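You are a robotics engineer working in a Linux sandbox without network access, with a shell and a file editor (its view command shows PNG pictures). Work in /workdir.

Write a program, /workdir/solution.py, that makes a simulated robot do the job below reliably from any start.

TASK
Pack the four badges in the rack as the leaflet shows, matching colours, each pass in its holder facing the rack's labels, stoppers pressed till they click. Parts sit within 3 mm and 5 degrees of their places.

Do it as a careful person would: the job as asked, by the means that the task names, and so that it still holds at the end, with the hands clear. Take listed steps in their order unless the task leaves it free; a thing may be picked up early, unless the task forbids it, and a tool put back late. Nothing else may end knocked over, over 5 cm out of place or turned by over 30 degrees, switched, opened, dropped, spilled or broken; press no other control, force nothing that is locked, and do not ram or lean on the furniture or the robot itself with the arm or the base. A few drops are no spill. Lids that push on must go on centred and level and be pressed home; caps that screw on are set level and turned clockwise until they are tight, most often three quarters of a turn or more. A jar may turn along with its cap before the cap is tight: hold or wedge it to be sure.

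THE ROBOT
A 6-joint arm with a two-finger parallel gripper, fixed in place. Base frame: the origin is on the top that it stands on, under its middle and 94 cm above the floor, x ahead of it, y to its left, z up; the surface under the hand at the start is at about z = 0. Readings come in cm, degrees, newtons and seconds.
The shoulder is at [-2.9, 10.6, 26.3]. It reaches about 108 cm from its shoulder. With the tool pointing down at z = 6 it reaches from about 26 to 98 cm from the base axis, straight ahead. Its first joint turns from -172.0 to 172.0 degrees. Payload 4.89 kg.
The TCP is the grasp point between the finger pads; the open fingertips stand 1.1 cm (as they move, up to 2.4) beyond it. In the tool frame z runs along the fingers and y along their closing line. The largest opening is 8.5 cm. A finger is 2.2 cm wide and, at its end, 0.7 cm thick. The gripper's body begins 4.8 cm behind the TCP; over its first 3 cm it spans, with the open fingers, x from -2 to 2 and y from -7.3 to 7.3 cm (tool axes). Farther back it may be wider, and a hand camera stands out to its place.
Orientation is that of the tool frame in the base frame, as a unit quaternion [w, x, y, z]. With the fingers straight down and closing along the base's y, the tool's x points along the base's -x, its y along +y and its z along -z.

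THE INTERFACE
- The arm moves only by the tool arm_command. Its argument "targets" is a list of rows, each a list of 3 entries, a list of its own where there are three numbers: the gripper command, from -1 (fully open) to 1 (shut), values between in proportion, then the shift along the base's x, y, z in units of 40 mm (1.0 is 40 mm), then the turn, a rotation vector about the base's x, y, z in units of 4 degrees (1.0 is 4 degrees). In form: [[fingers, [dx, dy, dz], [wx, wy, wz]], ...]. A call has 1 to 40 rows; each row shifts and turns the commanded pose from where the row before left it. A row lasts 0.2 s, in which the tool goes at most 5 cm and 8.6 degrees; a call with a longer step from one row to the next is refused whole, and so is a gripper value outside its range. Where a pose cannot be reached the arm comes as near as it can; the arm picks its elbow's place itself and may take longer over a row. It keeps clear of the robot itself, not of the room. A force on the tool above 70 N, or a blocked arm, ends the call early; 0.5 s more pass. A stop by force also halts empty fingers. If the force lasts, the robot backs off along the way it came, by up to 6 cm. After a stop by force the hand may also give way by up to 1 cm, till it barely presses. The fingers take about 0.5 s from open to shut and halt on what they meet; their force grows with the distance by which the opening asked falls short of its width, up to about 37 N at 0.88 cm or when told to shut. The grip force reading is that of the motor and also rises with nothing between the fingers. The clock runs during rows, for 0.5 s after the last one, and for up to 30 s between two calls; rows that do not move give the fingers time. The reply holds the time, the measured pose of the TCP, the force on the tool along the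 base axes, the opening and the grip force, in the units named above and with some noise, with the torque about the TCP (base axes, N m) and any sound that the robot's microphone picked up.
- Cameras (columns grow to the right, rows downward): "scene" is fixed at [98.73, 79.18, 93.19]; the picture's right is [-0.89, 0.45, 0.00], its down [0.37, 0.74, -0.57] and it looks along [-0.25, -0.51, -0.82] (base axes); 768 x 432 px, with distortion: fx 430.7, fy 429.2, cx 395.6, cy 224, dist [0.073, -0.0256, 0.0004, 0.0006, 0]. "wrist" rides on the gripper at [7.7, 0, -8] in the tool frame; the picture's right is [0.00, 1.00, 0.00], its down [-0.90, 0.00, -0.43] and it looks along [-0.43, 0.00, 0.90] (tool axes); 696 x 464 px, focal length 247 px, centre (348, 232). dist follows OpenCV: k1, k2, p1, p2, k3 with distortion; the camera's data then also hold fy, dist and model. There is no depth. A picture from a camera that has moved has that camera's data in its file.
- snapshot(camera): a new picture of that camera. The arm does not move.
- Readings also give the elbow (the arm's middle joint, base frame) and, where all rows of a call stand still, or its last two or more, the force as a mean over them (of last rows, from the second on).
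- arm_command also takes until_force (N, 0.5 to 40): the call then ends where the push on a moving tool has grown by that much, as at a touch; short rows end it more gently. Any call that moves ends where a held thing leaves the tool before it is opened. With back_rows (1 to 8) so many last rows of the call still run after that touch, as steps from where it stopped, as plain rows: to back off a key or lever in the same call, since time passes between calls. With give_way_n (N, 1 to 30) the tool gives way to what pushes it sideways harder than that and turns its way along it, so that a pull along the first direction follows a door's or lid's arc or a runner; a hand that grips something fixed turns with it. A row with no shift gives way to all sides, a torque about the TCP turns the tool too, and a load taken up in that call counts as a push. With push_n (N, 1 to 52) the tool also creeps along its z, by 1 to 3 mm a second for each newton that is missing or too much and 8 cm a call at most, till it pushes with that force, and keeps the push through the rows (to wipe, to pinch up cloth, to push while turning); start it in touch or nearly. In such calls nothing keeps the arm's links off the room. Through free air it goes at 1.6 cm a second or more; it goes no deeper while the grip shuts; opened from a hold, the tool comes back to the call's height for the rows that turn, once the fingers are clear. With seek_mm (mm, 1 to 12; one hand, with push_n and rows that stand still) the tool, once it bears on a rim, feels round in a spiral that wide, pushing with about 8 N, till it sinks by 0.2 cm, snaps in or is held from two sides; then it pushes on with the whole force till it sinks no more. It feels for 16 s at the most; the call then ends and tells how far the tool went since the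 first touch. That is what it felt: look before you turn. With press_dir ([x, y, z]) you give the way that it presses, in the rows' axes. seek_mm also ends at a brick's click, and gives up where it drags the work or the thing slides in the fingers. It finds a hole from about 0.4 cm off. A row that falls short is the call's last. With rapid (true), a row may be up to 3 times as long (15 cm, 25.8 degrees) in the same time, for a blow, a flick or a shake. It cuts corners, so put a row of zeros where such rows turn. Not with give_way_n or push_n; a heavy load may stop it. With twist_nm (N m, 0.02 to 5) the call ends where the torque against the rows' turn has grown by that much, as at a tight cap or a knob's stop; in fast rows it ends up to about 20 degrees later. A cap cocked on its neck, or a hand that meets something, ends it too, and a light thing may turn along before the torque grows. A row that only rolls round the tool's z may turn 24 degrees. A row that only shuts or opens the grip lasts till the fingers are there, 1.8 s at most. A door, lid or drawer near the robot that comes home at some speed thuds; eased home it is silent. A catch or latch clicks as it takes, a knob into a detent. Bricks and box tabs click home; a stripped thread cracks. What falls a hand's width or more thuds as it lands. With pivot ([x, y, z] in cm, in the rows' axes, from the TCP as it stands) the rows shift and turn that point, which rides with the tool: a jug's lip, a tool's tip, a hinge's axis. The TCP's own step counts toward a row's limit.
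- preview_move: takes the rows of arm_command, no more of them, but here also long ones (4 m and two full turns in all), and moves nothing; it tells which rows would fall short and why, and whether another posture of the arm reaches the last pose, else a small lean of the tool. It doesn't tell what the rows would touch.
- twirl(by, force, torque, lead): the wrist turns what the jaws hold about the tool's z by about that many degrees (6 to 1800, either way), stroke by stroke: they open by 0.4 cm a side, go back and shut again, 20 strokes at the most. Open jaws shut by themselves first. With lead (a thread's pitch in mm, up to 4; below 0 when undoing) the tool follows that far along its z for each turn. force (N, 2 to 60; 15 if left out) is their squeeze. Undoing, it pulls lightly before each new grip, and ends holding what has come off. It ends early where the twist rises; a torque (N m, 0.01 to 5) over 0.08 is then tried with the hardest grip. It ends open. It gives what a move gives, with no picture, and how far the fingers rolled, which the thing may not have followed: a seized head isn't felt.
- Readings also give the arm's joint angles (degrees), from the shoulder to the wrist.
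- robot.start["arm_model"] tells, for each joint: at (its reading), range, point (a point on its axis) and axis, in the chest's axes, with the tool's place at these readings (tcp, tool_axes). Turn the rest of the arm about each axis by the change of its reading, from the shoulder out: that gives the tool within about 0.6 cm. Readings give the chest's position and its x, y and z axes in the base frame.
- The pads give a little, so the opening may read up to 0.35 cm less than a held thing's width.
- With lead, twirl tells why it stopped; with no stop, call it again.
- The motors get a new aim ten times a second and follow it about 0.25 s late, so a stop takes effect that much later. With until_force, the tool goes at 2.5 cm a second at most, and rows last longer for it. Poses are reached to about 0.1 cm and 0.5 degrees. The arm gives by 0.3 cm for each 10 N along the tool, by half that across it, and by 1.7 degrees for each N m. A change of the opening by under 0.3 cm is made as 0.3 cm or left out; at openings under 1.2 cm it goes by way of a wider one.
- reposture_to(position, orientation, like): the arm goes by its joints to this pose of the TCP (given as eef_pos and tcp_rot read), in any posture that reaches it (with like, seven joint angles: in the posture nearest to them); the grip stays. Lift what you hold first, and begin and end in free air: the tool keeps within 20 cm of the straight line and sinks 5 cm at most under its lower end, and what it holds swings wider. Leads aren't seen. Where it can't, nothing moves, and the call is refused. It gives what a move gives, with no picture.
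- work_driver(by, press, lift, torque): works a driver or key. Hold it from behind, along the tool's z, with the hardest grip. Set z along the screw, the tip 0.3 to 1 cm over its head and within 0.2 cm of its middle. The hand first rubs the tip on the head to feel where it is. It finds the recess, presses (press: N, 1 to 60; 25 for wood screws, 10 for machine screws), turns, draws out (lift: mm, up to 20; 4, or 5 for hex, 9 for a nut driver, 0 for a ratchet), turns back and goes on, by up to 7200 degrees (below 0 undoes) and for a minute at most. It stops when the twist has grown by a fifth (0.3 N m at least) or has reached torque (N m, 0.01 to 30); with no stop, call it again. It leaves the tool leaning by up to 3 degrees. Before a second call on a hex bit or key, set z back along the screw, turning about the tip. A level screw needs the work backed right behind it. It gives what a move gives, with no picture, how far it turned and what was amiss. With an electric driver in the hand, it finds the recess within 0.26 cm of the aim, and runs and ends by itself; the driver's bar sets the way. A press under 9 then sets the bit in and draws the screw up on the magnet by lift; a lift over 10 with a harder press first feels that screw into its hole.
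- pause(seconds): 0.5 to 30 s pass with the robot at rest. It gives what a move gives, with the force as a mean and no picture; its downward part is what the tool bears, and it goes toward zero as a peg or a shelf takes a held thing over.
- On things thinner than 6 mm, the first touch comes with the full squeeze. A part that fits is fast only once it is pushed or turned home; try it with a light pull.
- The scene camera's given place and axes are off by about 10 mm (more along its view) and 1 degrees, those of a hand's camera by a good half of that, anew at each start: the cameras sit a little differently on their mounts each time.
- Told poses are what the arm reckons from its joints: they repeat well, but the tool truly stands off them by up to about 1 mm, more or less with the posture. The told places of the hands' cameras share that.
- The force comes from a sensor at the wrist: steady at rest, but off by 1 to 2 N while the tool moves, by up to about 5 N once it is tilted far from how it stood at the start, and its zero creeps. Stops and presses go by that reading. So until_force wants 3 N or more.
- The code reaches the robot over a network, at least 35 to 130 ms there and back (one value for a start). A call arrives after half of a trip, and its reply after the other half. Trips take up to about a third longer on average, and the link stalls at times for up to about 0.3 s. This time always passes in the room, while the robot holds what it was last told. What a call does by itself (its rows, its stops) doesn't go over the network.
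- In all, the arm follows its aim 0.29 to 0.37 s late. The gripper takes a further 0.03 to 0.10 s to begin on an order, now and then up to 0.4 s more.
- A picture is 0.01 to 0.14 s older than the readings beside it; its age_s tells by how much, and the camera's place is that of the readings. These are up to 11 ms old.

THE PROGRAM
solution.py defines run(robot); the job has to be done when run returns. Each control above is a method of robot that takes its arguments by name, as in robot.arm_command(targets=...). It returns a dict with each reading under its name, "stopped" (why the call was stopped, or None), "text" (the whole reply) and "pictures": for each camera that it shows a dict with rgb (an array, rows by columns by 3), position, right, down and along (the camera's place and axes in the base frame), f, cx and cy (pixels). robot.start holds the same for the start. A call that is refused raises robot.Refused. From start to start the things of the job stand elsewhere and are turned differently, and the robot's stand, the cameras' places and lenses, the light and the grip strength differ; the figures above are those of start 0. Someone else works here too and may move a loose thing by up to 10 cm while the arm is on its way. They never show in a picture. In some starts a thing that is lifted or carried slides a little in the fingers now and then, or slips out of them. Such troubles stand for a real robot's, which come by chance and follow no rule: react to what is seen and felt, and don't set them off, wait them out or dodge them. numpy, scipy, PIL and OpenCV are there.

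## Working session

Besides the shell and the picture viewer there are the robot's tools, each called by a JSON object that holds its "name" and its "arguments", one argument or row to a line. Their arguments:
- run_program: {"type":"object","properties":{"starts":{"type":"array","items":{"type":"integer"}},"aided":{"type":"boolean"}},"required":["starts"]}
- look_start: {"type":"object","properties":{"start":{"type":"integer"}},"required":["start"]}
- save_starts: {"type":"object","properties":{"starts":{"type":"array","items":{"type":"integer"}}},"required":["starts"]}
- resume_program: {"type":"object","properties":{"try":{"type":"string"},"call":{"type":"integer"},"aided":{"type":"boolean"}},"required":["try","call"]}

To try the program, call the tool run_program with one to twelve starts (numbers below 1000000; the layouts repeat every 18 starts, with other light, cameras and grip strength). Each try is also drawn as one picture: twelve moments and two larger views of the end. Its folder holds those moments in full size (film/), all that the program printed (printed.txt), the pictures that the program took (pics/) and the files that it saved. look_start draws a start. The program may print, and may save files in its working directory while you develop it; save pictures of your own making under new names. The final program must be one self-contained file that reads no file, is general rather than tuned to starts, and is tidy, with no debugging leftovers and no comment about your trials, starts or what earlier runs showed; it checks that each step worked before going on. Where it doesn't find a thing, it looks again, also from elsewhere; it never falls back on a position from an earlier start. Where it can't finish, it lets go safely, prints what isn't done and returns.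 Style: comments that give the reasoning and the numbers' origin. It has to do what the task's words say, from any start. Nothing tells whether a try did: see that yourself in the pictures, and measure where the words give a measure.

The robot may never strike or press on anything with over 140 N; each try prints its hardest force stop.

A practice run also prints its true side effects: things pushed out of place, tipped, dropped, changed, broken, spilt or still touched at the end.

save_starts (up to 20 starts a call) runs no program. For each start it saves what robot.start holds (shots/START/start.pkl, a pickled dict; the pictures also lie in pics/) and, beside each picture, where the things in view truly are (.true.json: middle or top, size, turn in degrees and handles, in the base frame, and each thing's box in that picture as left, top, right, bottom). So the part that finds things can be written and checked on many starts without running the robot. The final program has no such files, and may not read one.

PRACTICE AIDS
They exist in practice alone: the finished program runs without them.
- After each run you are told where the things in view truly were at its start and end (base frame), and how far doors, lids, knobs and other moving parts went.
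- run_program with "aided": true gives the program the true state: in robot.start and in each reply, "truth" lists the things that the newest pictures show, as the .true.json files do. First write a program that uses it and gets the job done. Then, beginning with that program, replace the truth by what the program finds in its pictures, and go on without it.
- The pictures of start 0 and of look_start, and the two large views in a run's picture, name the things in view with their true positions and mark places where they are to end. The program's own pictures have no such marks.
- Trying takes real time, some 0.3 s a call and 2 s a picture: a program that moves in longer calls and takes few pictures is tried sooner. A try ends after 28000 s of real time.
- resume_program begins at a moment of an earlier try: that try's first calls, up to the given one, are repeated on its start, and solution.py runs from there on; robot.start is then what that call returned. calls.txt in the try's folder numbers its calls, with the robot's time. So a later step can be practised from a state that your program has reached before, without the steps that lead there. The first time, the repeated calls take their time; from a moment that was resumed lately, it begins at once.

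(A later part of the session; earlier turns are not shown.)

```bash
cd /workdir; cat src/f_kit.py
```

```text
# ------------------------------------------------------------------------- finding the kit

# log(red / green), log(blue / green) and log lightness against the table, as the wrist camera shows them.
COLOURS = {"orange": (0.55, -0.8, -0.95), "black": (0.12, -0.15, -1.35),
           "blue": (-0.25, 0.35, -0.95), "green": (-0.25, -0.4, -1.0)}
# For each coloured kind: the patch that shows its colour, lines that cross a mark on one face only,
# and the spread along them that parts the marked face from the plain one (below 0: the back is marked).
# A pass's front goes from white to its band (over 0.2 against under 0.07); a holder's back has a clip
# (over 0.11 against under 0.06).
MARKS = {PASS: (patch(2.0, 0.1, 7.0, 7.9), patch(1.8, 0.1, 4.7, 7.7).swapaxes(0, 1), 0.14),
         BUNDLE: (patch(2.8, 0.6, 3.2, 4.8), patch(1.4, 0.2, 6.6, 8.6), -0.08)}


def hue(tints):
    """One colour from several views of a patch, in the terms of COLOURS."""
    red, green, blue = np.average([colour for _, colour in tints], 0, [weight for weight, _ in tints])
    return np.array([red - green, blue - green, (red + green + blue) / 3])


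def name_colours(hues, names):
    """Gives each hue another of the names; None unless one way of doing so is clearly the best."""
    ways = sorted((np.sum(np.subtract(hues, [COLOURS[name] for name in way]) ** 2), way)
                  for way in itertools.permutations(names))
    # Swapping even the two closest of the four colours adds over 0.5.
    return ways[0][1] if len(ways) == 1 or ways[1][0] - ways[0][0] > 0.3 else None


def part_tints(views, kind, pose, hiders):
    """The tints of a part's coloured patch, on both of its faces."""
    return [t for side in (0, 180) for t in tint(views, pose @ turn(z=side), MARKS[kind][0], (0, 1, 0), hiders)]


def facing(views, kind, pose, hiders):
    """Above 0 if a part's front is where the pose has it, below if its back is; a close look counts about 1."""
    _, lines, limit = MARKS[kind]
    return sum(weight * front * np.sign(limit) * np.clip(2 * np.log(spread / abs(limit)), -1, 1) for front in (1, -1)
               for weight, spread in pattern(views, pose @ turn(z=90 - 90 * front), lines, hiders))


def likeness(views, kind, colour, pose, hiders):
    """How much the colours at a pose look like those of the part, 0 to 1."""
    if kind in MARKS:
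        tints = part_tints(views, kind, pose, hiders)
        # Turned up to the lamp, a colour looks up to twice as strong.
        errors = [min(np.sum((hue([t]) - np.multiply(COLOURS[colour], (k, k, 1))) ** 2) for k in (1, 1.5, 2))
                  for t in tints]
        return np.exp(-np.array(errors)).sum() / max(len(tints), 2)
    # A sleeve's floor is bluer than its open mouth, by 0.1 or more.
    ends = [[t for side in (UP, -UP) for t in tint(views, pose, filled([block(0, 0, 3, 0.4, z, z)], 0.4), side, hiders)]
            for z in (0.1, 11.5)]
    return 0.5 if not all(ends) or (hue(ends[0]) - hue(ends[1])) @ (-1, 1, 0) < 0 else 1


class Stray:
    """A part that has fallen; its pose is None as long as it has not been found."""

    def __init__(self, kind, colour):
        self.kind, self.colour, self.pose = kind, colour, None
        self.spot = None                # where it was lost or last seen


class Stand:
    """A stand, and the parts still in it as {slot: (colour, turn of the part's front)}."""

    def __init__(self, kind, pose):
        self.kind, self.pose = kind, pose
        self.parts = {slot: (None, 0) for slot in kind.slots}
        self.studied = False
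        self.home = None                # where it stood before it was pulled nearer

    def part(self, slot):
        return self.pose @ shift(*slot, 1.0) @ turn(z=self.parts[slot][1])


class Kit:
    """What is known of the things on the table, and the looks that find it out."""

    def __init__(self, arm):
        self.arm, self.rack, self.leaflet = arm, None, None
        self.stands, self.stoppers, self.strays = {}, [], []
        self.labels = []                # each pocket's colour
        self.packed = [0] * 4           # how many of the four steps are done at each pocket

    def things(self, *without, sight=False):
        """All known things but the named ones, as (pose, blocks) that bar the arm or else the sight."""
        things = {}
        if self.rack is not None:
            things["rack"] = self.rack, RACK.blocks if sight else [RACK.blocks[0], block(0, 0, 20.5, 1.75, 0, 4)]
            things.update({k: (self.rack, [self.badge(k)]) for k in range(4) if self.packed[k]})
        if self.leaflet is not None:
            things["board"] = self.leaflet @ LEAFLET_LEAN, [block(0, -0.25, 21.8, 0.25, 0, 29.9)]
            things["prop"] = self.leaflet, [block(0, -10, 15, 10, 0, 1), block(0, -13, 11, 6, 0, 9)]
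        for kind, stand in self.stands.items():
            things[kind] = stand.pose, kind.stand.blocks if sight else [block(0, 0, *kind.base, 0, kind.top)]
            half_x, half_y, height = kind.size
            for slot in stand.parts:
                things[kind, slot] = stand.part(slot), kind.opaque if sight else [block(0, 0, half_x, half_y + 0.4, 0, height)]
        for k, pose in enumerate(self.stoppers):
            things[STOPPER, k] = pose, [STOPPER.body]
        for stray in self.strays:
            if stray.pose is not None:
                things[stray] = stray.pose, stray.kind.opaque if sight else [stray.kind.body]
        return [thing for name, thing in things.items() if name not in without]

    def room(self, *without):
        return Room(self.things(*without))

    def hiders(self, *without):
        return self.things(*without, sight=True)

    def stand_hiders(self, stand):
        """What would hide a stand at a pose: the other things, and the parts that move with it."""
        kind = stand.kind
        others = self.hiders(kind, *((kind, slot) for slot in stand.parts))
        return lambda pose: others + [(pose @ shift(*slot, 1.0), kind.opaque) for slot in stand.parts]

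    def rack_hiders(self, held):
        others = self.hiders("rack", *range(4)) + held
        return lambda pose: others + [(pose, [self.badge(k) for k in range(4) if self.packed[k]])]

    def badge(self, k):
        return block(POCKET_X[k], 0, *SLEEVE.size[:2], 0, RIM + 1.2 * (self.packed[k] > 3))

    def on_table(self, points):
        """Whether the points lie among the things, and so on the table, whose edges are not known."""
        corners = [apply(pose, corners_of(*b)) for pose, blocks in self.things("board") for b in blocks]
        hull = cv2.convexHull(np.vstack(corners + [np.zeros((1, 3))])[:, :2].astype(np.float32))
        return all(cv2.pointPolygonTest(hull, p[:2].tolist(), True) > -0.5 for p in points)

    def free_places(self, near, half_x, half_y, *without):
        """Places on the table, the nearest first, with a patch of this size and 2 cm more clear round them."""
        room, patch_points = self.room(*without), filled([block(0, 0, half_x, half_y, 3, 3)], 2)
        spots = [apply(self.rack, (x, y, 0)) for x in range(-40, 41, 4) for y in range(-40, 21, 4)]
        for spot in sorted(spots, key=lambda spot: np.linalg.norm(spot - near[:3, 3])):
            for yaw in range(0, 360, 45):
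                place = flat(*spot[:2], yaw_of(near) + yaw)
                around = apply(place, patch_points)
                if room.distance(around).min() > 2.9 and self.on_table(around):
                    yield place

    def look_at(self, point, azimuth, slant, distance=28, span=(0, 0, 0)):
        """A view of the point from about this side and slant, as a list; empty if the arm can't get it.

        It also takes in the places that lie span to either side of the point.
        """
        arm, room = self.arm, self.room()
        outward = np.degrees(np.arctan2(point[1], point[0] - SHOULDER[0]))
        leans = sorted(itertools.product((0, -20, 20, -40, -60), (0, -25, 25)), key=np.linalg.norm)
        for aside, extra in itertools.product((0, -20, 20, -40, 40), (0, 8)):
            eye = point + apply(turn(z=azimuth + aside) @ turn(y=slant), UP * (distance + extra))
            for ahead, across in leans:
                tools = [turn(z=outward) @ turn(across, ahead) @ turn(z=yaw) @ DOWN for yaw in range(0, 360, 20)]
                for tool in sorted(tools, key=lambda tool: gap(tool, arm.pose)[1]):
                    tool[:3, 3] = eye - apply(tool, arm.mount.true[:3, 3])
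                    x, y, z = apply(inv(tool @ arm.mount.true), point + np.outer((0, -1, 1), span)).T
                    # The point has to show above the fingers, with room round it.
                    if (abs(x[0]) < 0.7 * z[0] and -0.5 * z[0] < y[0] < -0.22 * z[0] and tool[2, 3] > 15
                            and (abs(x) < 1.3 * z).all() and (abs(y + 0.35 * z) < 0.4 * z).all()
                            and room.admits([tool], 8.5, 2) and arm.route(tool, room)):
                        arm.travel(tool, room)
                        return [arm.look()]
        return []

    def look_over(self, pose):
        """A view from nearly straight above, leaning to the robot's side."""
        return self.look_at(pose[:3, 3], np.degrees(np.arctan2(-pose[1, 3], -pose[0, 3])), 10, 34)

    def sweep(self, radius, height, azimuths):
        """Views along an arc high over the table, with the pictures' long side pointing outward."""
        views = []
        for azimuth in sorted(azimuths, reverse=bool(self.arm.pose[1, 3] > 0)):
            self.arm.travel(flat(*SHOULDER[:2], azimuth) @ shift(radius, 0, height) @ turn(z=-90) @ DOWN, self.room())
            views.append(self.arm.look())
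        return views

    def roll_views(self, point, height):
        """Four views from one place over the point.  Only the last joint turns, so that the arm's
        own error, which changes with its posture, is the same in all of them."""
        room, joints = self.room(), None
        outward = np.degrees(np.arctan2(point[1], point[0] - SHOULDER[0]))
        rolls = np.array([-135, -45, 45, 135]) * (1 if self.arm.joints[5] < 0 else -1)
        for level in range(height, 45, 3):
            joints = perch(flat(*point[:2], outward) @ DOWN, level)
            tools = [forward([*joints[:5], roll])[0] for roll in rolls] if joints is not None else []
            if tools and all(room.admits([tool], 8.5, 2) for tool in tools):
                return [self.arm.travel(tool, room) or self.arm.look() for tool in tools]
        return []

    def explore(self):
        """Finds the rack, calibrates the camera on it, and finds everything else."""
        arm = self.arm
        # Nothing is known yet, so the hand goes straight up and stays above the leaflet, 26 cm high.
        arm.rise(max(45 - arm.pose[2, 3], 0), step=4)
        _TAG[0] = 'survey'  #DBG
        views = self.sweep(52, 58, range(-90, 91, 30))
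        rack = rough_rack(views)
        if rack is None:
            views += self.sweep(66, 45, range(-125, 126, 25))
            rack = rough_rack(views)
        if rack is None:
            raise Trouble("the rack was not found")
        _TAG[0] = 'high'  #DBG
        high = self.roll_views(rack[:3, 3], 32)
        views += high
        fit = calibrate(views, rack, 4)
        self.rack = fit.pose
        log('high calibration', xyy(self.rack), fit.support, arm.mount.true[:3, 3])  #DBG
        self.find_leaflet(views)
        if not self.read_labels(views):
            for side, x in itertools.product((-90, 90), (-10, 10)):
                views += self.look_at(apply(self.rack, (x, 0, 0)), yaw_of(self.rack) + side, 20, 40)
            if not self.read_labels(views):
                raise Trouble("the rack's labels could not be read")
        for kind in (SLEEVE, BUNDLE, PASS):
            if not self.find_stand(kind, views, self.rack, 60):
                views += self.sweep(66, 45, range(-125, 126, 25))
                if not self.find_stand(kind, views, self.rack, 90):
                    raise Trouble(f"the stand of the {kind.name}s was not found")
        # The inserts need the camera right to 0.05 cm at close range, so it is calibrated again there.
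        _TAG[0] = 'low'  #DBG
        ends = sorted((apply(self.rack, (x, 0, 0)) for x in (-7, 7)), key=np.linalg.norm)
        low = self.roll_views(ends[0], 17)
        fit = Fit(low + high, RACK, self.rack, CALIBRATION, (4, 3, 2, 2), self.hiders("rack"))
        log('low calibration', xyy(fit.pose), fit.support, arm.mount.true[:3, 3])  #DBG
        if fit.support < FOUND:
            raise Trouble("the camera could not be calibrated")
        self.rack = fit.pose
        views += low
        self.find_leaflet(views)
        self.spot_stoppers(views, self.rack, 65)
        for pose in self.stoppers: tcheck('stopper', 'stopper', pose, 1.7)  #DBG

    def read_labels(self, views):
        """Turns the rack's frame so that y points to the labels; returns whether their colours were clear."""
        hiders, sides = self.hiders(), []
        for rack in (self.rack, self.rack @ turn(z=180)):
            tints = [tint(views, rack @ shift(x), filled([block(0, 2.55, 3.6, 0.3, 1.25, 1.25)], 0.3), UP, hiders)
                     + tint(views, rack @ shift(x), patch(3.6, 1.8, 1.9, 3.4), (0, 1, 0), hiders) for x in POCKET_X]
            seen = [hue(t) for t in tints if t]
            sides.append((np.std(seen, 0).sum() if len(seen) > 1 else 0, rack, seen))
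        spread, self.rack, seen = max(sides, key=lambda side: side[0])
        log('labels', [round(float(s[0]), 2) for s in sides], np.array(seen))  #DBG
        # Plain wood spreads by 0.15, the labels by about 1.
        self.labels = name_colours(seen, COLOURS) if spread > 0.4 and len(seen) == 4 else None
        return bool(self.labels)

    def find_leaflet(self, views):
        """The leaflet faces the rack from one side, and is found only so that the arm keeps off it."""
        beside = [(apply(self.rack, (0, -32 * side, 0)), 22, yaw_of(self.rack) + 90 - 90 * side + np.arange(-27, 28, 1.5))
                  for side in (1, -1)]
        for regions in (beside, [(self.rack[:3, 3], 70, np.arange(0, 360, 2))]):
            fits = [Fit(views, LEAFLET, pose, (2, 2, 0, 0, 0, 3), (6, 4, 3, 2),
                        [(pose @ LEAFLET_LEAN, [block(0, -0.3, 20, 0.2, 1, 29)])])
                    for region in regions for _, pose in search(views, LEAFLET, *region, 5, cell=0.5)]
            best = max(fits, key=lambda fit: fit.support * sum(len(match.points) for match in fit.matches))
            log('leaflet', xyy(inv(self.rack) @ best.pose), [round(float(f.support), 2) for f in fits])  #DBG
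            if best.support > 0.25:
                self.leaflet = best.pose
                return
        raise Trouble("the leaflet, which the arm has to keep off, was not found")

    def find_stand(self, kind, views, near, radius):
        """Puts a stand at its likeliest place where no other wooden thing is; returns whether there was one."""
        others = Room([(self.rack, [block(0, 0, 21.2, 3.2, 0, 4)])] + [
            (s.pose, [block(0, 0, *k.base, 0, 4)]) for k, s in self.stands.items() if k is not kind])
        for score, pose in search(views, kind.stand, near[:2, 3], radius, range(0, 180, 4), 60, 0.5, wooden=True):
            if score > 0.3 and others.distance(apply(pose, kind.stand.points) * (1, 1, 0) + 2 * UP).min() > -1:
                log('stand', kind.name, xyy(pose), score)  #DBG
                stand = self.stands.setdefault(kind, Stand(kind, pose))
                stand.pose = pose if (inv(stand.pose) @ pose)[0, 0] > 0 else pose @ turn(z=180)
                return True
        return False

    def study(self, kind):
        """Looks at a stand from both sides for its exact place and its parts' colours and fronts.

        Returns how far it stands from where it was thought to be.
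        """
        stand = self.stands[kind]
        _TAG[0] = 'study ' + kind.name  #DBG
        before, views = stand.pose, []
        # 30 degrees sees well over the nearer row.  One view alone can't tell the slots' edges apart.
        for sides, slant, distance in (((-90, 90), 30, 28), ((-90, 90), 12, 34), ((-130, -50, 50, 130), 38, 34)):
            for side in sides:
                views += self.look_at(apply(stand.pose, (0, 0, 5)), yaw_of(stand.pose) + side, slant, distance,
                                      span=9 * stand.pose[:3, 0])
            if len(views) < 2:
                continue
            fit = relocate(views, kind.stand, stand.pose, self.stand_hiders(stand))
            if fit.support < SURE and self.find_stand(kind, views, before, 20):
                fit = locate(views, kind.stand, stand.pose, *NEAR, self.stand_hiders(stand))
            stand.pose = fit.pose if fit.support > FOUND else before
            log('studied', kind.name, xyy(fit.pose), fit.support, len(views))  #DBG
            unread = kind in MARKS and any(colour is None for colour, _ in stand.parts.values())
            if fit.support > SURE and (not unread or self.read_parts(stand, views)):
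                break
        else:
            raise Trouble(f"the {kind.name}s in their stand could not be made out")
        if stand.home is not None and gap(before, stand.pose)[0] > 2:
            stand.home = stand.pose @ inv(before) @ stand.home  # someone else has moved it
        stand.studied = True
        for slot in stand.parts: tcheck(str(stand.parts[slot]), kind.name, stand.part(slot), kind.size[2])  #DBG
        return gap(before, stand.pose)[0]

    def study_rack(self):
        """Looks at the whole rack from both sides.  Returns how far it stands from where it was thought to be."""
        _TAG[0] = 'study rack'  #DBG
        views = []
        for side in (-90, 90):
            views += self.look_at(self.rack[:3, 3], yaw_of(self.rack) + side, 12, 42, span=32 * self.rack[:3, 0])
        fit = relocate(views, RACK, self.rack, self.rack_hiders([]))
        log('! studied rack', xyy(inv(self.rack) @ fit.pose), fit.support, len(views))  #DBG
        if fit.support < FOUND:
            raise Trouble("the rack was not found again")
        moved, self.rack = gap(self.rack, fit.pose)[0], fit.pose
        return moved

    def read_parts(self, stand, views):
        """Finds each part's colour and front.  Returns whether the views showed them well enough."""
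        parts = [(views, stand.kind, stand.pose @ shift(*slot, 1.0), self.hiders((stand.kind, slot)))
                 for slot in stand.parts]
        tints, votes = [part_tints(*part) for part in parts], [facing(*part) for part in parts]
        # A part whose own faces tell little is taken to face as the others in its stand do.
        log('votes', np.array(votes, float))  #DBG
        votes = np.array(votes) + 0.25 * sum(votes)
        wanted = [c for c, done in zip(self.labels, self.packed) if done == STEPS.index(stand.kind)]
        colours = all(tints) and name_colours([hue(t) for t in tints], wanted)
        log('hues', np.array([hue(t) for t in tints if t]), colours, 'votes', votes)  #DBG
        if not colours or np.abs(votes).min() < 0.4:
            return False
        for slot, colour, vote in zip(list(stand.parts), colours, votes):
            stand.parts[slot] = colour, 0 if vote > 0 else 180
        return True

    def spot_stoppers(self, views, near, radius):
        """Adds the stoppers within the radius that are not known yet, the surest first."""
        hiders, taken = self.hiders(), self.room()
        top = filled([block(0, 0, 3.6, 0.6, 1.7, 1.7)], 0.6)
        found = []
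        for score, pose in search(views, STOPPER_HEAD, near[:2, 3], radius, range(0, 180, 5), 30, 0.35, hiders=hiders):
            fit = Fit(views, STOPPER_HEAD, pose, hiders=hiders)
            tints = tint(views, fit.pose, top, UP, hiders)
            if fit.support > 0.4: log('  stopper?', xyy(fit.pose), score, fit.support, hue(tints) if tints else None)  #DBG
            # A stopper's top is white, at least as light as the table, and lies inside no other thing.
            if (fit.support > SURE and tints and np.abs(hue(tints)[:2]).max() < 0.15 and hue(tints)[2] > -0.1
                    and taken.distance(apply(fit.pose, top)).min() > 0):
                found.append((score + fit.support, fit.pose))
        for _, pose in sorted(found, key=lambda f: -f[0]):
            if (len(self.stoppers) < sum(done < 4 for done in self.packed)
                    and self.room().distance(apply(pose, top)).min() > 0):
                self.stoppers.append(pose)

    def seek_stoppers(self):
        """Looks for a missing stopper: from high up again, then more closely all round the rack."""
        _TAG[0] = 'seek'  #DBG
        self.spot_stoppers(self.sweep(60, 50, range(-100, 101, 25)), self.rack, 75)
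        for y, x in itertools.product((-20, 10), (0, 30, -30, 55, -55)):
            if not self.stoppers:
                spot = self.rack @ shift(x, y)
                self.spot_stoppers(self.look_over(spot), spot, 24)
        if not self.stoppers:
            raise Trouble("a stopper was not found")

    def look_round(self, point, count, slant, distance):
        return [view for azimuth in range(slant, slant + 360, 360 // count)
                for view in self.look_at(point, azimuth, slant, distance)]

    def back_in_stand(self, stray, views):
        """Whether a stray stands straight in a slot of its stand; if so it counts as the stand's again."""
        kind, stand, hiders = stray.kind, self.stands[stray.kind], self.hiders(stray)
        for slot in set(kind.slots) - set(stand.parts):
            pose = stand.pose @ shift(*slot, 1.0)
            support = Fit(views, FALLEN[kind], pose, (0.02, 0.02, 0.02, 0.3, 0.05, 0.05), hiders=hiders).support
            vote = facing(views, kind, pose, hiders) if kind in MARKS else 1
            log('  in slot?', slot, round(support, 2), vote, likeness(views, kind, stray.colour, pose, hiders))  #DBG
            if support > FOUND and abs(vote) > 0.2 and likeness(views, kind, stray.colour, pose, hiders) > 0.4:
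                stand.parts[slot] = stray.colour, 0 if vote > 0 else 180
                self.strays.remove(stray)
                return True
        return False

    def track_down(self, stray, spot):
        """Looks for a stray round a spot, and then round its likeliest place until closer looks bear that out."""
        kind, colour = stray.kind, stray.colour
        things, hiders = self.things(stray), self.hiders(stray)
        stray.spot = middle = np.r_[spot[:2], 3]
        guesses, stray.pose = [] if stray.pose is None else [stray.pose], None
        _TAG[0] = 'track ' + kind.name  #DBG
        views, radius = self.look_round(middle, 6, 22, 36), 28
        if self.back_in_stand(stray, views):
            return
        for slant in (30, 14, 38, 20, 26, None):
            guesses += guess_fallen(views, kind, things, stray.spot, radius)
            merit, pose = fit_fallen(views, kind, guesses, Room(things), hiders,
                                     lambda pose: likeness(views, kind, colour, pose, hiders))
            if pose is not None: log('! tracked', len(views), round(merit, 2), apply(pose, (0, 0, kind.size[2] / 2)), 'z', pose[:3, 2], 'y', pose[:3, 1]); tcheck('tracked', kind.name, pose, kind.size[2])  #DBG
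            if merit < 0.25:
                stray.pose, guesses = None, []
                if radius > 28:
                    return
                views, radius = views + self.sweep(66, 45, range(-100, 101, 20)), 50
                continue
            before, middle = middle, apply(pose, (0, 0, kind.size[2] / 2))
            vote = facing(views, kind, pose, hiders) if kind in MARKS else 1
            borne_out = stray.pose is not None and np.linalg.norm(middle - before) < 1 and abs(vote) > 0.4
            stray.pose = pose if vote > 0 else pose @ turn(z=180)
            if borne_out:
                # Whatever reaches down to the table rests on it.
                lowest = apply(pose, FALLEN[kind].points)[:, 2].min()
                stray.pose, stray.spot = raised(stray.pose, -lowest * (lowest < 0.4)), middle
                return
            if slant:
                guesses = [pose]
                views += self.look_round(middle, 4, slant, 26)
        stray.pose = None
```

```bash
cd /workdir; sed -n 1,300p src/g_pack.py
```

```text
# -------------------------------------------------------------------------------- packing

CARRY = 26.5                            # a part's top over its pocket: the tallest clears the sleeves, the camera sees the rack
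# Where to try, in cm along and across the pocket, as long as a part lands on a rim.
FEEL = [(0, 0), (0, 0), (0.3, 0), (-0.3, 0), (0, 0.2), (0, -0.2), (0.6, 0), (-0.6, 0), (1.0, 0), (-1.0, 0)]


class Packer:
    def __init__(self, robot):
        self.arm = Arm(robot)
        self.kit = Kit(self.arm)
        self.grasp = None               # the tool's pose in the frame of the thing that it holds
        self.origin = None              # where that thing was taken from

    def pocket(self, k, turned):
        return self.kit.rack @ shift(POCKET_X[k]) @ turn(z=turned)

    def plan(self, kind, pose, name, pockets, most):
        """(grasp, pocket, turn) with the least lean that serves both to take a part and to put it in."""
        room, hold = self.kit.room(name), kind.hold
        heights = (1.2 if kind is SLEEVE else RIM + hold.depth - hold.top, CARRY - hold.top)
        for pair in itertools.batched(grasps(hold, most), 2):
            options = []
            for grasp in pair:
                way_in = [above(pose @ grasp, z) for z in (0, 2, 4)] + [raised(pose @ grasp, max(hold.top + 2, 6))]
                if room.admits(way_in, hold.opening):
                    roll = inverse(pose @ grasp)[5]
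                    for k, turned in itertools.product(pockets, (0,) if kind in MARKS else (0, 180)):
                        tools = [self.pocket(k, turned) @ shift(z=z) @ grasp for z in heights]
                        if self.kit.room(name, k).admits(tools, hold.opening):
                            # The far pockets come first, since the arm would have to lean over the near ones.
                            way = abs(self.arm.joints[5] - roll) + abs(roll - inverse(tools[0])[5])
                            options.append((-reach_of(tools[0]) // 3, way, (grasp, k, turned)))
            if options:
                return min(options, key=lambda option: option[:2])[2]
        return None

    def hover(self, pose, grasp, hold):
        """Brings the open hand just over a grasp and takes a picture there."""
        _TAG[0] = 'hover'  #DBG
        self.arm.grip(hold.opening)
        self.arm.travel(above(pose @ grasp, hold.depth + 3), self.kit.room())
        return self.arm.look()

    def take(self, pose, grasp, hold, slack):
        """Goes down on a thing and grips it; gives it up again if the width isn't right."""
        arm, tool = self.arm, pose @ grasp
        # Across a sleeve's width the jaws have only 0.1 cm to spare, so they feel their way over it.
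        for _ in range(9 if hold.opening - hold.width < 0.5 else 1):
            arm.straight(above(tool, hold.depth + 2.5))
            torque = arm.reply["ft_torque"]
            if arrived := arm.straight(tool, step=0.3, until_force=5):
                break
            # The twist tells which finger has landed; the hand shifts that way.
            side = np.sign(np.cross(UP, np.subtract(arm.reply["ft_torque"], torque)) @ tool[:3, 1])
            log('! landed', side, arm.pose[2, 3] - tool[2, 3], np.subtract(arm.reply["ft_torque"], torque))  #DBG
            tool = tool @ shift(y=0.08 * side)
        if arrived:
            arm.grip(0)
        if not arrived or abs(arm.opening - hold.width) > min(slack, hold.width * 0.6):
            felt = f"the grip read {arm.opening} cm" if arrived else "the fingers landed on something"
            self.let_go(hold)
            raise Lost(felt)
        # The pads line the thing up between them; in their plane it stays as it stood.
        move, spin = step_between(np.eye(4), inv(tool) @ arm.pose)
        self.grasp, arm.held = grasp @ shift(move[0], 0, move[2]) @ turn(y=spin[1]), arm.opening
        self.origin = pose

    def lift(self, kind):
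        arm = self.arm
        _TAG[0] = 'gripped ' + kind.name; self.arm.look(); _HELD[:] = kind.name, self.grasp, kind.size[2]; tcheck('gripped', kind.name, self.arm.pose @ inv(self.grasp), kind.size[2])  #DBG
        arm.load = apply(inv(self.grasp), filled([kind.body], 2.5))
        if not arm.rise(max(kind.size[2] + 2, 6), step=1.5):
            raise Trouble(f"stopped while lifting: {arm.reply['stopped']}")

    def let_go(self, hold):
        _HELD[:] = []  #DBG
        self.arm.grip(hold.opening if hold.width > 1 else 1.6)
        self.arm.straight(above(self.arm.aim, hold.depth + 3))

    def bring(self, kind, k, turned):
        """Carries the held part over its pocket, and sees that the rack is still there."""
        arm, kit = self.arm, self.kit
        half_x, half_y, height = kind.size
        moved = np.inf
        for _ in range(4):
            arm.travel(self.pocket(k, turned) @ shift(z=CARRY - height) @ self.grasp, kit.room())
            if moved < 1:
                return self.pocket(k, turned)
            held = [(arm.pose @ inv(self.grasp), [block(0, 0, half_x, half_y + 0.2, -0.5, height)])]
            _TAG[0] = 'over pocket'  #DBG
            seen = confirm(arm.look(), RACK, kit.rack, kit.rack_hiders(held))
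            tcheck('carried', kind.name, arm.pose @ inv(self.grasp), height)  #DBG
            if seen is not None:
                kit.rack = seen
                return self.pocket(k, turned)
            moved = kit.study_rack()
        raise Trouble("the rack does not stay in its place")

    def put(self, place, x, y, z, step=0.5, force=6):
        """Moves the held part's foot to a spot in the place's frame, or to a touch; returns the height it got to."""
        self.arm.straight(place @ shift(x, y, z) @ self.grasp, step, until_force=force)
        log('   foot', (x, y, z), apply(inv(place) @ self.arm.pose @ inv(self.grasp), (0, 0, 0)))  #DBG
        return self.foot()

    def enter(self, place, y, rim, depth, firm=4):
        """Lowers the held part past a rim, feeling round if it lands on it; returns the x that worked."""
        for attempt, (dx, dy) in enumerate(FEEL):
            if self.put(place, dx, y + dy, rim + 2.0) > rim + 2.5:
                raise Trouble("something is in the way over the pocket")
            foot = self.put(place, dx, y + dy, rim - depth, 0.15, force=4)
            if rim - depth + 0.15 <= foot < rim - 0.15:     # in the rim's chamfer, which will centre it
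                foot = self.put(place, dx, y + dy, rim - depth - 0.3, 0.15, force=firm)
            if foot < rim - depth + 0.15:
                return dx
            self.arm.rise(1.2)
            if attempt == 0:
                self.gauge(place, rim)
        raise Trouble("the part would not go in")

    def gauge(self, place, rim):
        """Sets the held part down on the rim's front wall, to feel how far it has slid in the fingers."""
        self.put(place, 0, 0.9, rim + 2.0)
        foot = self.put(place, 0, 0.9, rim - 0.4, 0.15, force=4)
        log('! gauge', foot - rim)  #DBG
        if foot > rim + 0.1:
            self.grasp = raised(self.grasp, foot - rim)
        self.arm.rise(1.0)

    def insert_sleeve(self, place):
        x = self.enter(place, 0, 4.0, 1.0, firm=15)
        if not 0.9 < self.put(place, x / 2, 0, 0.4, 0.2, force=12) < 3.0:
            raise Trouble("the sleeve did not come down on its pocket's floor")

    def insert_bundle(self, place):
        # The gripped plate lies 0.1 behind the bundle's middle.
        x = self.enter(place, -0.1, RIM, 1.0)
        foot = RIM + 0.25 + BUNDLE.hold.depth - BUNDLE.hold.top
        if self.put(place, x, -0.1, foot, 0.4, force=5) > foot + 0.3:
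            raise Trouble("the bundle stuck in its sleeve")

    def insert_pass(self, place):
        """The holder's slot is 0.18 wide and the holder has 0.25 of play, so the slot can't be aimed
        at.  The pass goes down in front of the holder's plate, backs up to it and follows it in."""
        self.enter(place, 0.45, RIM, 2.0)
        for x in (0, 0.25, -0.25, 0.5, -0.5, 0.8, -0.8):
            self.put(place, x, 0.3, 10.6)
            self.put(place, x, -0.18, 10.6, 0.2)
            if self.put(place, x, -0.18, 8.6, 0.12, force=3.5) < 8.8:
                break
            self.put(place, x, -0.18, 10.6)
        else:
            raise Trouble("the pass did not find its holder's slot")
        foot = RIM + 0.25 + PASS.hold.depth - PASS.hold.top
        self.put(place, x, 0.05, 8.3, 0.2, force=3.5)
        if self.put(place, x, 0.05, foot, 0.25, force=3.5) > foot + 0.3:
            raise Trouble("the pass stuck in its holder")
        # The holder may have landed 0.35 off the middle.  The pass, with 0.14 of play in it, shoves it back.
        for x in (0.12, -0.12, 0):
            self.put(place, x, 0.05, foot, 0.1, force=3.5)

    def insert_stopper(self, place):
        """Returns whether it clicked; that takes about 20 N."""
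        self.enter(place, 0, RIM, 0.35, firm=10)
        self.arm.rise(-2.0, 0.12, until_force=28)
        return bool(self.arm.reply.get("heard"))

    def press(self, opening, height, force):
        """Lowers the empty fingertips to a height, or until they press with a force; returns how low they got."""
        def tips():
            return apply(arm.pose, [(x, 0, finger_tip(opening)) for x in (-1.1, 1.1)])[:, 2].min()

        arm = self.arm
        arm.grip(opening)
        start = arm.aim
        arm.rise(height - tips(), 0.25, until_force=force)
        reached = tips()
        log('   pressed', reached, arm.reply.get('heard'))  #DBG
        arm.straight(start)
        return reached

    def foot(self):
        """The height of the held part's foot, or of where it would be."""
        return (self.arm.pose @ inv(self.grasp))[2, 3]

    def insert(self, kind, k, turned):
        """Gets the held part into its place at pocket k; returns whether something clicked."""
        method = (self.insert_sleeve, self.insert_bundle, self.insert_pass, self.insert_stopper)[STEPS.index(kind)]
        for tries_left in (2, 1, 0):
            place = self.bring(kind, k, turned)
            try:
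                return method(place)
            except Lost:
                # From so low a part can only have fallen into its place.
                if self.foot() > {SLEEVE: 3.5, PASS: 9.0}.get(kind, RIM - 0.2):
                    raise
                return False
            except Trouble as trouble:
                log('! insert', trouble)  #DBG
                self.arm.rise(CARRY - kind.size[2] - self.foot(), step=1)
                if not tries_left:
                    raise
                self.kit.study_rack()

    def install(self, kind, k, turned):
        """Puts the held part in at pocket k, lets go of it, and feels that it has gone all the way down."""
        clicked = self.insert(kind, k, turned)
        self.let_go(kind.hold)
        # Half open, the fingertips bear on a sleeve's walls; shut, they fit between them.
        opening, top, force = {SLEEVE: (1.2, RIM, 12), STOPPER: (0, RIM + 1.1, 30)}.get(kind, (0, RIM, 6))
        if not (clicked or any(self.press(opening, top - 0.3 - force / 30, force) < top + 0.3 for _ in range(2))):
            raise Stuck(f"a {kind.name} stands too high in its place")
        self.kit.packed[k] += 1
        _TAG[0] = 'placed ' + kind.name; self.arm.look(); tcheck(f'placed {bool(clicked)}', kind.name, self.pocket(k, turned) @ shift(z={SLEEVE: 1.2, BUNDLE: 1.5, PASS: 1.9, STOPPER: 12.2}[kind]), kind.size[2])  #DBG

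    def pack_from(self, kind):
        """Takes one more part from its stand to the rack."""
        kit, stand = self.kit, self.kit.stands[kind]
        if not stand.studied:
            kit.study(kind)
        open_pockets = [k for k in range(4) if kit.packed[k] == STEPS.index(kind)]

        def plan(slot, most):
            pockets = [k for k in open_pockets if stand.parts[slot][0] in (None, kit.labels[k])]
            return self.plan(kind, stand.part(slot), (kind, slot), pockets, most)

        slots = sorted(stand.parts, key=lambda slot: reach_of(stand.part(slot)))
        slot, chosen = next(((slot, found) for slot in slots if (found := plan(slot, 30))), (None, None))
        if not chosen:
            if len(slots) < 4 and any(self.pull_nearer(stand, lambda: all(plan(slot, most) for slot in slots[::-1]))
                                      for most in (20, 30)):
                return
            slot, chosen = next(((slot, found) for slot in slots if (found := plan(slot, 55))), (None, None))
        if not chosen:
            raise Trouble(f"no {kind.name} is within reach")
        grasp, k, turned = chosen
        log('== take', kind.name, slot, stand.parts[slot], 'pocket', k, 'lean', np.degrees(np.arccos(-grasp[2, 2])))  #DBG
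        stray = Stray(kind, stand.parts[slot][0])
        try:
            self.take_at(stand, inv(stand.pose) @ stand.part(slot), grasp, kind.hold, 0.12)
            del stand.parts[slot]
            self.lift(kind)
            self.install(kind, k, turned)
        except Lost:
            stand.parts.pop(slot, None)
            self.look_for(stray)
            raise

    def look_for(self, stray):
        """Finds a part that the hand has just lost or set down."""
        _HELD[:] = []; log('! lost', self.arm.pose[:3, 3], [(t['name'][:12], t['centre'], t['tilt']) for t in _TRUTH[0] or [] if t['tilt'] > 4])  #DBG
        spot = self.arm.pose[:3, 3]
        self.arm.rise(np.clip(22 - spot[2], 0, 8))
        if stray not in self.kit.strays:
            self.kit.strays.append(stray)
        self.kit.track_down(stray, spot)

    def pack_stray(self, stray):
        """Takes a fallen part to the rack, or first stands it up.  Returns False if no grip serves."""
        kit, kind = self.kit, stray.kind
        pockets = [k for k in range(4) if kit.packed[k] == STEPS.index(kind) and stray.colour in (None, kit.labels[k])]

        def plan(pose):
            return self.plan(kind, pose, stray, pockets, 55)

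        chosen = plan(stray.pose)
        if not chosen:
            return kind in ACROSS and self.stand_up(stray, plan)
        grasp, k, turned = chosen
        log('== take stray', kind.name, 'pocket', k, 'lean', np.degrees(np.arccos(-grasp[2, 2])))  #DBG
        try:
            self.take_stray(stray, grasp, kind.hold, 0.12)
            self.install(kind, k, turned)
        except Lost:
            self.look_for(stray)
            raise
        return True

    def take_stray(self, stray, grasp, hold, slack):
        self.hover(stray.pose, grasp, hold)
        self.take(stray.pose, grasp, hold, slack)
        self.kit.strays.remove(stray)
        self.lift(stray.kind)

    def berths(self, stray):
        """Where to set a lying part down, as (pose, whether it is then upright); the best first."""
        kit, kind = self.kit, stray.kind
        if kind is SLEEVE:
            yield from ((place, True) for place in itertools.islice(kit.free_places(stray.pose, 5, 2, stray), 160))
        else:
            # A bundle can't stand by itself, but it can lean in a slot of the sleeves' empty stand.
            for slot, side, face in itertools.product(SLEEVE.slots, (0, 180), (0, 180)):
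                yield (kit.stands[SLEEVE].pose @ shift(*slot, 1.1) @ turn(z=side) @ shift(y=0.6) @ turn(x=35)
                       @ turn(z=face)), True
        # Failing that, it is laid flat in the open with its top towards the robot, for a better grip.
        for place in itertools.islice(kit.free_places(stray.pose, 6, 7, stray), 320):
            if unit(place[:2, 3] - SHOULDER[:2]) @ place[:2, 1] > 0.6:
                for face in (0, 180):
```

```bash
cd /workdir; sed -n 300,600p src/g_pack.py
```

```text
                for face in (0, 180):
                    yield place @ shift(0, kind.size[2] / 2, kind.size[1]) @ turn(x=90) @ turn(z=face), False

    def stand_up(self, stray, plan):
        """Takes a lying part across its width and sets it down so that plan(pose) finds a grip on its top."""
        arm, kit, hold = self.arm, self.kit, ACROSS[stray.kind]

        def serves(tool):
            return room.admits([tool, above(tool, 2), above(tool, 4.5), raised(tool, 9)], hold.opening, 0.1)

        room = kit.room(stray)
        picks = [grasp for grasp in grasps_across(stray.kind) if serves(stray.pose @ grasp)]
        log('! picks', len(picks))  #DBG
        if picks and stray.kind is BUNDLE:
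            kit.study(SLEEVE)
            room = kit.room(stray)
        for berth, upright in self.berths(stray) if picks else ():
            grasp = next((grasp for grasp in picks if serves(berth @ grasp)), None)
            if grasp is not None and (not upright or plan(berth)):
                break
        else:
            return False
        log('== stand up', stray.kind.name, berth[:3, 3], upright, 'grasp', grasp[:3, 3], 'lean', np.degrees(np.arccos(-grasp[2, 2])))  #DBG
        try:
            self.take_stray(stray, grasp, hold, 0.5)
            arm.travel(raised(berth @ self.grasp, 5), kit.room())
            arm.straight(raised(berth @ self.grasp, -0.3), step=0.3, until_force=4)
            log('! set down', arm.pose[2, 3] - (berth @ self.grasp)[2, 3]); _TAG[0] = 'set down'; arm.look(); tcheck('set', stray.kind.name, arm.pose @ inv(self.grasp), stray.kind.size[2])  #DBG
            self.let_go(hold)
            stray.pose = berth
        except Lost as loss:
            print("Setback:", loss)
        self.look_for(stray)
        return True

    def take_at(self, stand, where, grasp, hold, slack):
        """Takes a part of a stand, at a pose in the stand's frame, having seen that the stand is still there."""
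        view = self.hover(stand.pose @ where, grasp, hold)
        seen = confirm(view, stand.kind.stand, stand.pose, self.kit.stand_hiders(stand))
        if seen is not None:
            stand.pose = seen
        elif self.kit.study(stand.kind) > 1:
            raise Trouble(f"the stand of the {stand.kind.name}s has been moved")
        else:
            self.hover(stand.pose @ where, grasp, hold)
        if hold is stand.kind.hold: tcheck('to take', stand.kind.name, stand.pose @ where, stand.kind.size[2])  #DBG
        self.take(stand.pose @ where, grasp, hold, slack)

    def pull_nearer(self, stand, good):
        """Slides a stand the shortest free way to where good() holds.  Returns whether it did."""
        start = stand.pose
        inward = np.degrees(np.arctan2(*(SHOULDER - start[:3, 3])[1::-1]))
        moves = itertools.product(range(2, 19, 2), range(-60, 61, 20), range(-75, 76, 15))
        for length, bearing, spin in sorted(moves, key=lambda m: m[0] + abs(m[1]) / 60 + abs(m[2]) / 8):
            goal = shift(*apply(turn(z=inward + bearing), (length, 0, 0))) @ start @ turn(z=spin)
            if self.slides_freely(stand, goal):
                stand.pose = goal
                fine = good()
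                stand.pose = start
                if fine and self.slide(stand, goal):
                    stand.home = start if stand.home is None else stand.home
                    return True
        return False

    def slides_freely(self, stand, goal):
        kind = stand.kind
        room = self.kit.room(kind, *((kind, slot) for slot in stand.parts))
        rim = filled([block(0, 0, *kind.base, 1.5, 1.5)], 1.5)
        gaps = [room.distance(apply(between(stand.pose, goal, t), rim)).min() for t in np.linspace(0, 1, 9)]
        return min(gaps) > min(1.0, gaps[0] - 0.1) and self.kit.on_table(apply(goal, corners_of(*block(0, 0, 3, 3, 0, 0))))

    def slide(self, stand, goal):
        """Slides a stand by an empty slot's wall.  Returns False if there is no such grip."""
        kind, start = stand.kind, stand.pose
        rooms = []
        for stand.pose in (goal, between(start, goal, 0.5), start):
            rooms.append((stand.pose, self.kit.room(kind)))
        for grasp, (x, y) in itertools.product(grasps(kind.handle, 50), set(kind.slots) - set(stand.parts)):
            grasp = shift(x, y + np.sign(y) * kind.handle_offset) @ grasp
            if (all(room.admits([pose @ grasp, raised(pose @ grasp, 4.5)], kind.handle.opening) for pose, room in rooms)
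                    and abs(inverse(start @ grasp)[5] - inverse(goal @ grasp)[5]) < 120):
                break
        else:
            return False
        log('== slide', kind.name, xyy(inv(start) @ goal), (x, y), 'lean', np.degrees(np.arccos(-grasp[2, 2])))  #DBG
        self.take_at(stand, np.eye(4), grasp, kind.handle, 0.3)
        rows = 1 + int(max(np.divide(gap(stand.pose, goal), (0.5, 2))))
        self.arm.follow([between(stand.pose, goal, (k + 1) / rows) @ self.grasp for k in range(rows)], until_force=12)
        reached = self.arm.pose @ inv(self.grasp)
        stand.pose = flat(*reached[:2, 3], yaw_of(reached))
        log('! slid', xyy(inv(goal) @ reached), self.arm.reply['stopped'] and 'stopped')  #DBG
        self.arm.grip(kind.handle.opening)
        self.let_go(kind.handle)
        return True

    def pack_stopper(self):
        """Takes one more stopper to the rack; the farthest pocket, which is the hardest to serve, has first pick."""
        kit = self.kit
        if not kit.stoppers:
            kit.seek_stoppers()
        pockets = sorted((k for k in range(4) if kit.packed[k] == 3), key=lambda k: -reach_of(self.pocket(k, 0)))
        plans = ((n, self.plan(STOPPER, pose, (STOPPER, n), [k], most))
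                 for k in pockets for most in (0, 10, 20, 35) for n, pose in enumerate(kit.stoppers))
        n, chosen = next((plan for plan in plans if plan[1]), (0, None))
        if not chosen:
            return self.fetch_stopper(n, pockets[0])
        grasp, k, turned = chosen
        log('== take stopper', xyy(kit.stoppers[n]), 'pocket', k, 'lean', np.degrees(np.arccos(-grasp[2, 2])))  #DBG
        self.take_stopper(n, grasp, STOPPER.hold, 0.12)
        try:
            self.install(STOPPER, k, turned)
        except Lost:
            below = flat(*self.arm.pose[:2, 3], 0)
            kit.spot_stoppers(kit.look_over(below), below, 22)
            raise

    @contextlib.contextmanager
    def at_stopper(self, n, grasp, hold):
        """Hovers over a stopper and gives its exact pose; if the work on it fails, looks where it went."""
        kit = self.kit
        view = self.hover(kit.stoppers[n], grasp, hold)
        pose = kit.stoppers.pop(n)
        fit = locate([view], STOPPER_HEAD, pose, 1.5, 10, lambda _: kit.hiders(), wooden=False)
        log('stopper check', xyy(inv(pose) @ fit.pose), fit.support)  #DBG
        try:
            if fit.support < FOUND:
                raise Trouble("a stopper is not where it was")
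            tcheck('to take', 'stopper', fit.pose, 1.7)  #DBG
            yield fit.pose
        except Trouble:
            if not self.arm.held:
                kit.spot_stoppers(kit.look_over(pose), pose, 14)
            raise

    def take_stopper(self, n, grasp, hold, slack):
        with self.at_stopper(n, grasp, hold) as pose:
            self.take(pose, grasp, hold, slack)
            self.lift(STOPPER)

    def roomiest(self, n, options, spare):
        """Of (cost, grasp, hold) for a stopper, the (grasp, hold) that best keeps the arm clear; or None."""
        pose, room, merits = self.kit.stoppers[n], self.kit.room((STOPPER, n)), []
        for cost, grasp, hold in options:
            if room.admits([pose @ grasp, raised(pose @ grasp, 6)], hold.opening, spare):
                merits.append((min(room.clearance(inverse(pose @ grasp), hold.opening), 0.75) - cost, (grasp, hold)))
        log('roomiest', len(merits), max([m[0] for m in merits], default=0))  #DBG
        return max(merits, key=lambda merit: merit[0], default=(0, None))[1]

    def drag_stopper(self, n):
        """Draws a stopper that no grip reaches nearer, with the shut fingertips pressing on its near end."""
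        arm, kit, pose = self.arm, self.kit, self.kit.stoppers[n]
        end = min((shift(x, 0, STOPPER.hold.top) for x in (-3.9, 3.9)), key=lambda end: reach_of(pose @ end))
        inward = (SHOULDER - apply(pose @ end, (0, 0, 0))) * (1, 1, 0)
        outward = np.degrees(np.arctan2(-inward[1], -inward[0])) - yaw_of(pose)
        hold = Hold(STOPPER.hold.top, 0, 0, 0)
        # The hand leans away from the robot, so the lower finger's outer edge is what touches.
        touches = [(abs(skew) / 400, end @ turn(z=outward + skew) @ turn(y=-lean) @ turn(z=90 * side) @ DOWN
                    @ shift(0, -0.7 * side, -finger_tip(0)), hold)
                   for skew in range(-30, 31, 10) for lean in range(20, 56, 5) for side in (-1, 1)]
        spare = -0.25                   # as a last resort, it uses up what the arm's model has in hand
        grasp, _ = self.roomiest(n, touches, spare) or (None, None)
        stroke = shift(*inward * 2 / np.linalg.norm(inward))    # the fingertips slide too: it follows by 0.4 cm
        if grasp is None or not kit.room((STOPPER, n)).admits([stroke @ pose @ grasp], 0, spare):
            raise Trouble("a stopper lies out of reach")
        log('== drag stopper', xyy(pose), 'lean', np.degrees(np.arccos(-grasp[2, 2])))  #DBG
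        with self.at_stopper(n, grasp, hold) as pose:
            arm.straight(raised(pose @ grasp, 1))
            if not arm.straight(raised(pose @ grasp, -0.5), step=0.1, until_force=4):
                arm.straight(stroke @ arm.aim, step=0.3, until_force=15)
            arm.rise(4)
        kit.spot_stoppers(kit.look_over(pose), pose, 10)

    def fetch_stopper(self, n, k):
        """Takes a stopper that lies far off or hemmed in by any grip, and lays it where pocket k can be served."""
        kit, pose, room = self.kit, self.kit.stoppers[n], self.kit.room((STOPPER, n))
        # Farther off its middle than 2 cm, a skew grip would squeeze it out of the fingers.
        chosen = self.roomiest(n, (
            (abs(skew) / 400 + abs(x) / 40 + (1 + grasp[2, 2]) / 3, shift(x) @ turn(z=skew) @ grasp,
             STOPPER.hold._replace(opening=4.0 + abs(skew) / 13))
            for x in (0, -2, 2) for skew in range(-30, 31, 15) for grasp in grasps(STOPPER.hold, 55)), 0.05)
        if not chosen:
            return self.drag_stopper(n)
        grasp, hold = chosen
        for goal in kit.free_places(pose, 6, 4, (STOPPER, n)):
            if (room.admits([goal @ grasp, raised(goal @ grasp, 6)], hold.opening, 0.5)
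                    and room.admits([raised(goal, z) @ next(grasps(STOPPER.hold, 0)) for z in (1.5, 12)], 8.5, 1.5)
                    and self.plan(STOPPER, goal, (STOPPER, n), [k], 35)):
                break
        else:
            raise Trouble("there is no free place to lay a stopper")
        log('== fetch stopper', xyy(pose), 'to', xyy(goal), xyy(grasp), 'lean', np.degrees(np.arccos(-grasp[2, 2])))  #DBG
        self.take_stopper(n, grasp, hold, 1.2)
        self.arm.travel(raised(goal @ self.grasp, 5), kit.room())
        self.put(goal, 0, 0, -0.2, 0.3, force=4)
        self.let_go(hold)
        kit.spot_stoppers(kit.look_over(goal), goal, 8)

    def restore(self, stand):
        """Slides an emptied stand back to where it was pulled from."""
        if not self.slide(stand, stand.home):
            print(f"Not done: the stand of the {stand.kind.name}s could not be put back.")
        elif gap(stand.pose, stand.home)[0] > 2:
            raise Trouble("a stand stopped short of its place")
        stand.home = None

    def advance(self):
        kit, kind = self.kit, STEPS[min(self.kit.packed)]
        away = [stand for stand in kit.stands.values() if stand.home is not None and not stand.parts]
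        if any(stray.pose is not None and self.pack_stray(stray) for stray in list(kit.strays)):
            return
        if kit.strays and not kit.stands[kind].parts:
            kit.track_down(kit.strays[0], kit.strays[0].spot)
            raise Trouble(f"a {kind.name} has fallen where it can't be found or gripped")
        if away:
            self.restore(away[0])
        elif kind is STOPPER:
            self.pack_stopper()
        else:
            self.pack_from(kind)

    def pack(self):
        self.kit.explore()
        effort = collections.Counter()  # spent on each part: a setback counts three times as much as a step
        while min(self.kit.packed) < 4:
            effort[sum(self.kit.packed)] += 1
            try:
                self.advance()
            except Trouble as trouble:
                _HELD[:] = []; log('! setback', trouble); _TAG[0] = 'setback'; self.arm.look(); log('! truth', [(t['name'][:12], t['centre'], t['tilt']) for t in _TRUTH[0] or [] if t['tilt'] > 4])  #DBG
                if self.arm.held:
                    raise
                effort[sum(self.kit.packed)] += 2
                print("Setback:", trouble)
            if max(effort.values()) > 18:
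                raise Stuck("too many tries at one part")

    def withdraw(self):
        """Sets down what the hand still holds where it came from, and takes the hand clear."""
        arm = self.arm
        with contextlib.suppress(Trouble):
            if arm.held:
                arm.travel(raised(self.origin @ self.grasp, 14), self.kit.room())
                self.put(self.origin, 0, 0, 0, 0.3, force=4)
                self.let_go(SLEEVE.hold)
        with contextlib.suppress(Trouble):
            high = perch(arm.pose, 30)
            if high is not None:
                arm.travel(forward(high)[0], self.kit.room())

    def report(self):
        for k, done in enumerate(self.kit.packed):
            if done < 4:
                print(f"Not done: badge {k + 1} of 4 lacks its", ", ".join(kind.name for kind in STEPS[done:]))
        if min(self.kit.packed) == 4:
            print("All four badges are packed.")


def run(robot):
    packer = Packer(robot)
    _P[0] = packer  #DBG
    try:
        packer.pack()
    except (Trouble, Stuck) as trouble:
        log('TROUBLE', trouble)  #DBG
        _TAG[0] = 'trouble'; packer.arm.look(); log('! truth', [(t['name'][:12], t['centre'], t['tilt']) for t in _TRUTH[0] or [] if t['tilt'] > 4])  #DBG
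        print("Stopped:", trouble)
    packer.withdraw()
    packer.report()
    _TAG[0] = 'end'; packer.kit.rack is None or packer.kit.look_at(packer.kit.rack[:3, 3], yaw_of(packer.kit.rack) - 90, 12, 42, span=32 * packer.kit.rack[:3, 0]); log('cpu', time.process_time())  #DBG
```

```bash
cd /workdir; ls runs | tail -12; ls runs/034*0 | head -20; grep -l "refused" runs/034*/printed.txt runs/034*/log.txt 2>/dev/null; for d in runs/034*; do grep -n -B6 "refused" $d/log.txt | cut -c1-260 | head -24; done | head -60
```

```text
033_start39
033_start40
033_start42
033_start47
033_start48
033_start50
034_start0
034_start1
034_start2
034_start4
034_start5
034_start6
calls.txt
film
film.png
log.txt
pics
printed.txt
solution.py
v000.pkl
v001.pkl
v002.pkl
v003.pkl
v004.pkl
v005.pkl
v006.pkl
v007.pkl
v008.pkl
v009.pkl
v010.pkl
v011.pkl
v012.pkl
runs/034_start0/printed.txt
runs/034_start1/printed.txt
runs/034_start0/log.txt
runs/034_start1/log.txt
338-look 56 track sleeve [87.7, -16.53, 18.18]
339-! tracked 10 0.24 [75.06, -9.68, 3.34] z [-0.99, 0.05, 0.09] y [0.09, 0.06, 0.99]
340-TRUE tracked clear badge sleeve off [-34.22, 6.29, -3.13] yaw 2.3 tilt 0 [1.2, 12.8]
341-  cmd 36  476.5 [-2.68, -66.07, 44.39] F [0.4, 0.6, 0.0] [-0.06, 0.06, -0.01] w 8.51 0.0  
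342-      lag [2.78, -1.07, -0.61] [0.24, 0.09, 6.45]
343-look 57 track sleeve [-2.71, -66.07, 44.43]
344:! setback a move was refused: row 1 steps farther than a row can; nothing moved
--
419-look 79 track sleeve [-2.18, -65.46, 44.99]
420-! tracked 21 0.21 [73.85, -8.99, 3.72] z [1.0, 0.06, 0.03] y [0.03, 0.04, -1.0]
421-TRUE tracked clear badge sleeve off [-33.35, -1.71, 8.35] yaw -3.5 tilt 0 [1.2, 12.8]
422-! setback a sleeve has fallen where it can't be found or gripped
423-look 80 setback [-2.18, -65.47, 44.98]
424-! truth [('clear badge ', [53.6, -39.6, -92.9], 90)]
425:! setback a move was refused: row 1 steps farther than a row can; nothing moved
--
514-look 106 track sleeve [-2.2, -65.54, 45.07]
515-! tracked 25 0.22 [45.65, 24.39, 5.24] z [0.11, -0.98, 0.17] y [0.89, 0.17, 0.43]
516-TRUE tracked clear badge sleeve off [13.97, 31.32, 3.64] yaw -77.4 tilt 0 [1.2, 12.8]
517-! setback a sleeve has fallen where it can't be found or gripped
518-look 107 setback [-2.16, -65.54, 45.06]
519-! truth [('clear badge ', [53.6, -39.6, -92.9], 90)]
520:! setback a move was refused: row 1 steps farther than a row can; nothing moved
--
660-  in slot? (-4.8, -4.2) 0.11 0 0.0
661-! tracked 6 0.25 [67.79, -21.21, 3.45] z [0.43, 0.9, -0.06] y [0.12, 0.01, 0.99]
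662-TRUE tracked green lanyard bundle off [2.84, -0.35, 1.65] yaw 89.7 tilt 86 [2.4, 4.3]
663-  cmd 36  726.5 [-2.59, -65.82, 44.62] F [1.4, -1.4, 0.7] [0.2, 0.22, 0.01] w 8.51 0.1  
664-      lag [2.87, -0.82, -0.38] [0.21, -0.25, 7.82]
665-look 94 track bundle [-2.6, -65.85, 44.64]
666:! setback a move was refused: row 1 steps farther than a row can; nothing moved
--
850-look 134 track bundle [77.27, -26.5, 18.77]
851-! tracked 10 0.24 [64.55, -19.85, 3.71] z [0.5, 0.87, -0.03] y [0.21, -0.08, 0.97]
852-TRUE tracked green lanyard bundle off [2.18, -0.86, 1.74] yaw 89.1 tilt 85 [2.3, 4.4]
853-  cmd 33  1003.6 [-2.51, -65.94, 44.19] F [0.4, -1.1, 0.5] [0.14, 0.08, 0.0] w 8.51 0.0  
854-      lag [2.95, -0.94, -0.81] [-0.01, -0.12, 7.71]
855-look 135 track bundle [-2.55, -66.0, 44.21]
856:! setback a move was refused: row 1 steps farther than a row can; nothing moved
```

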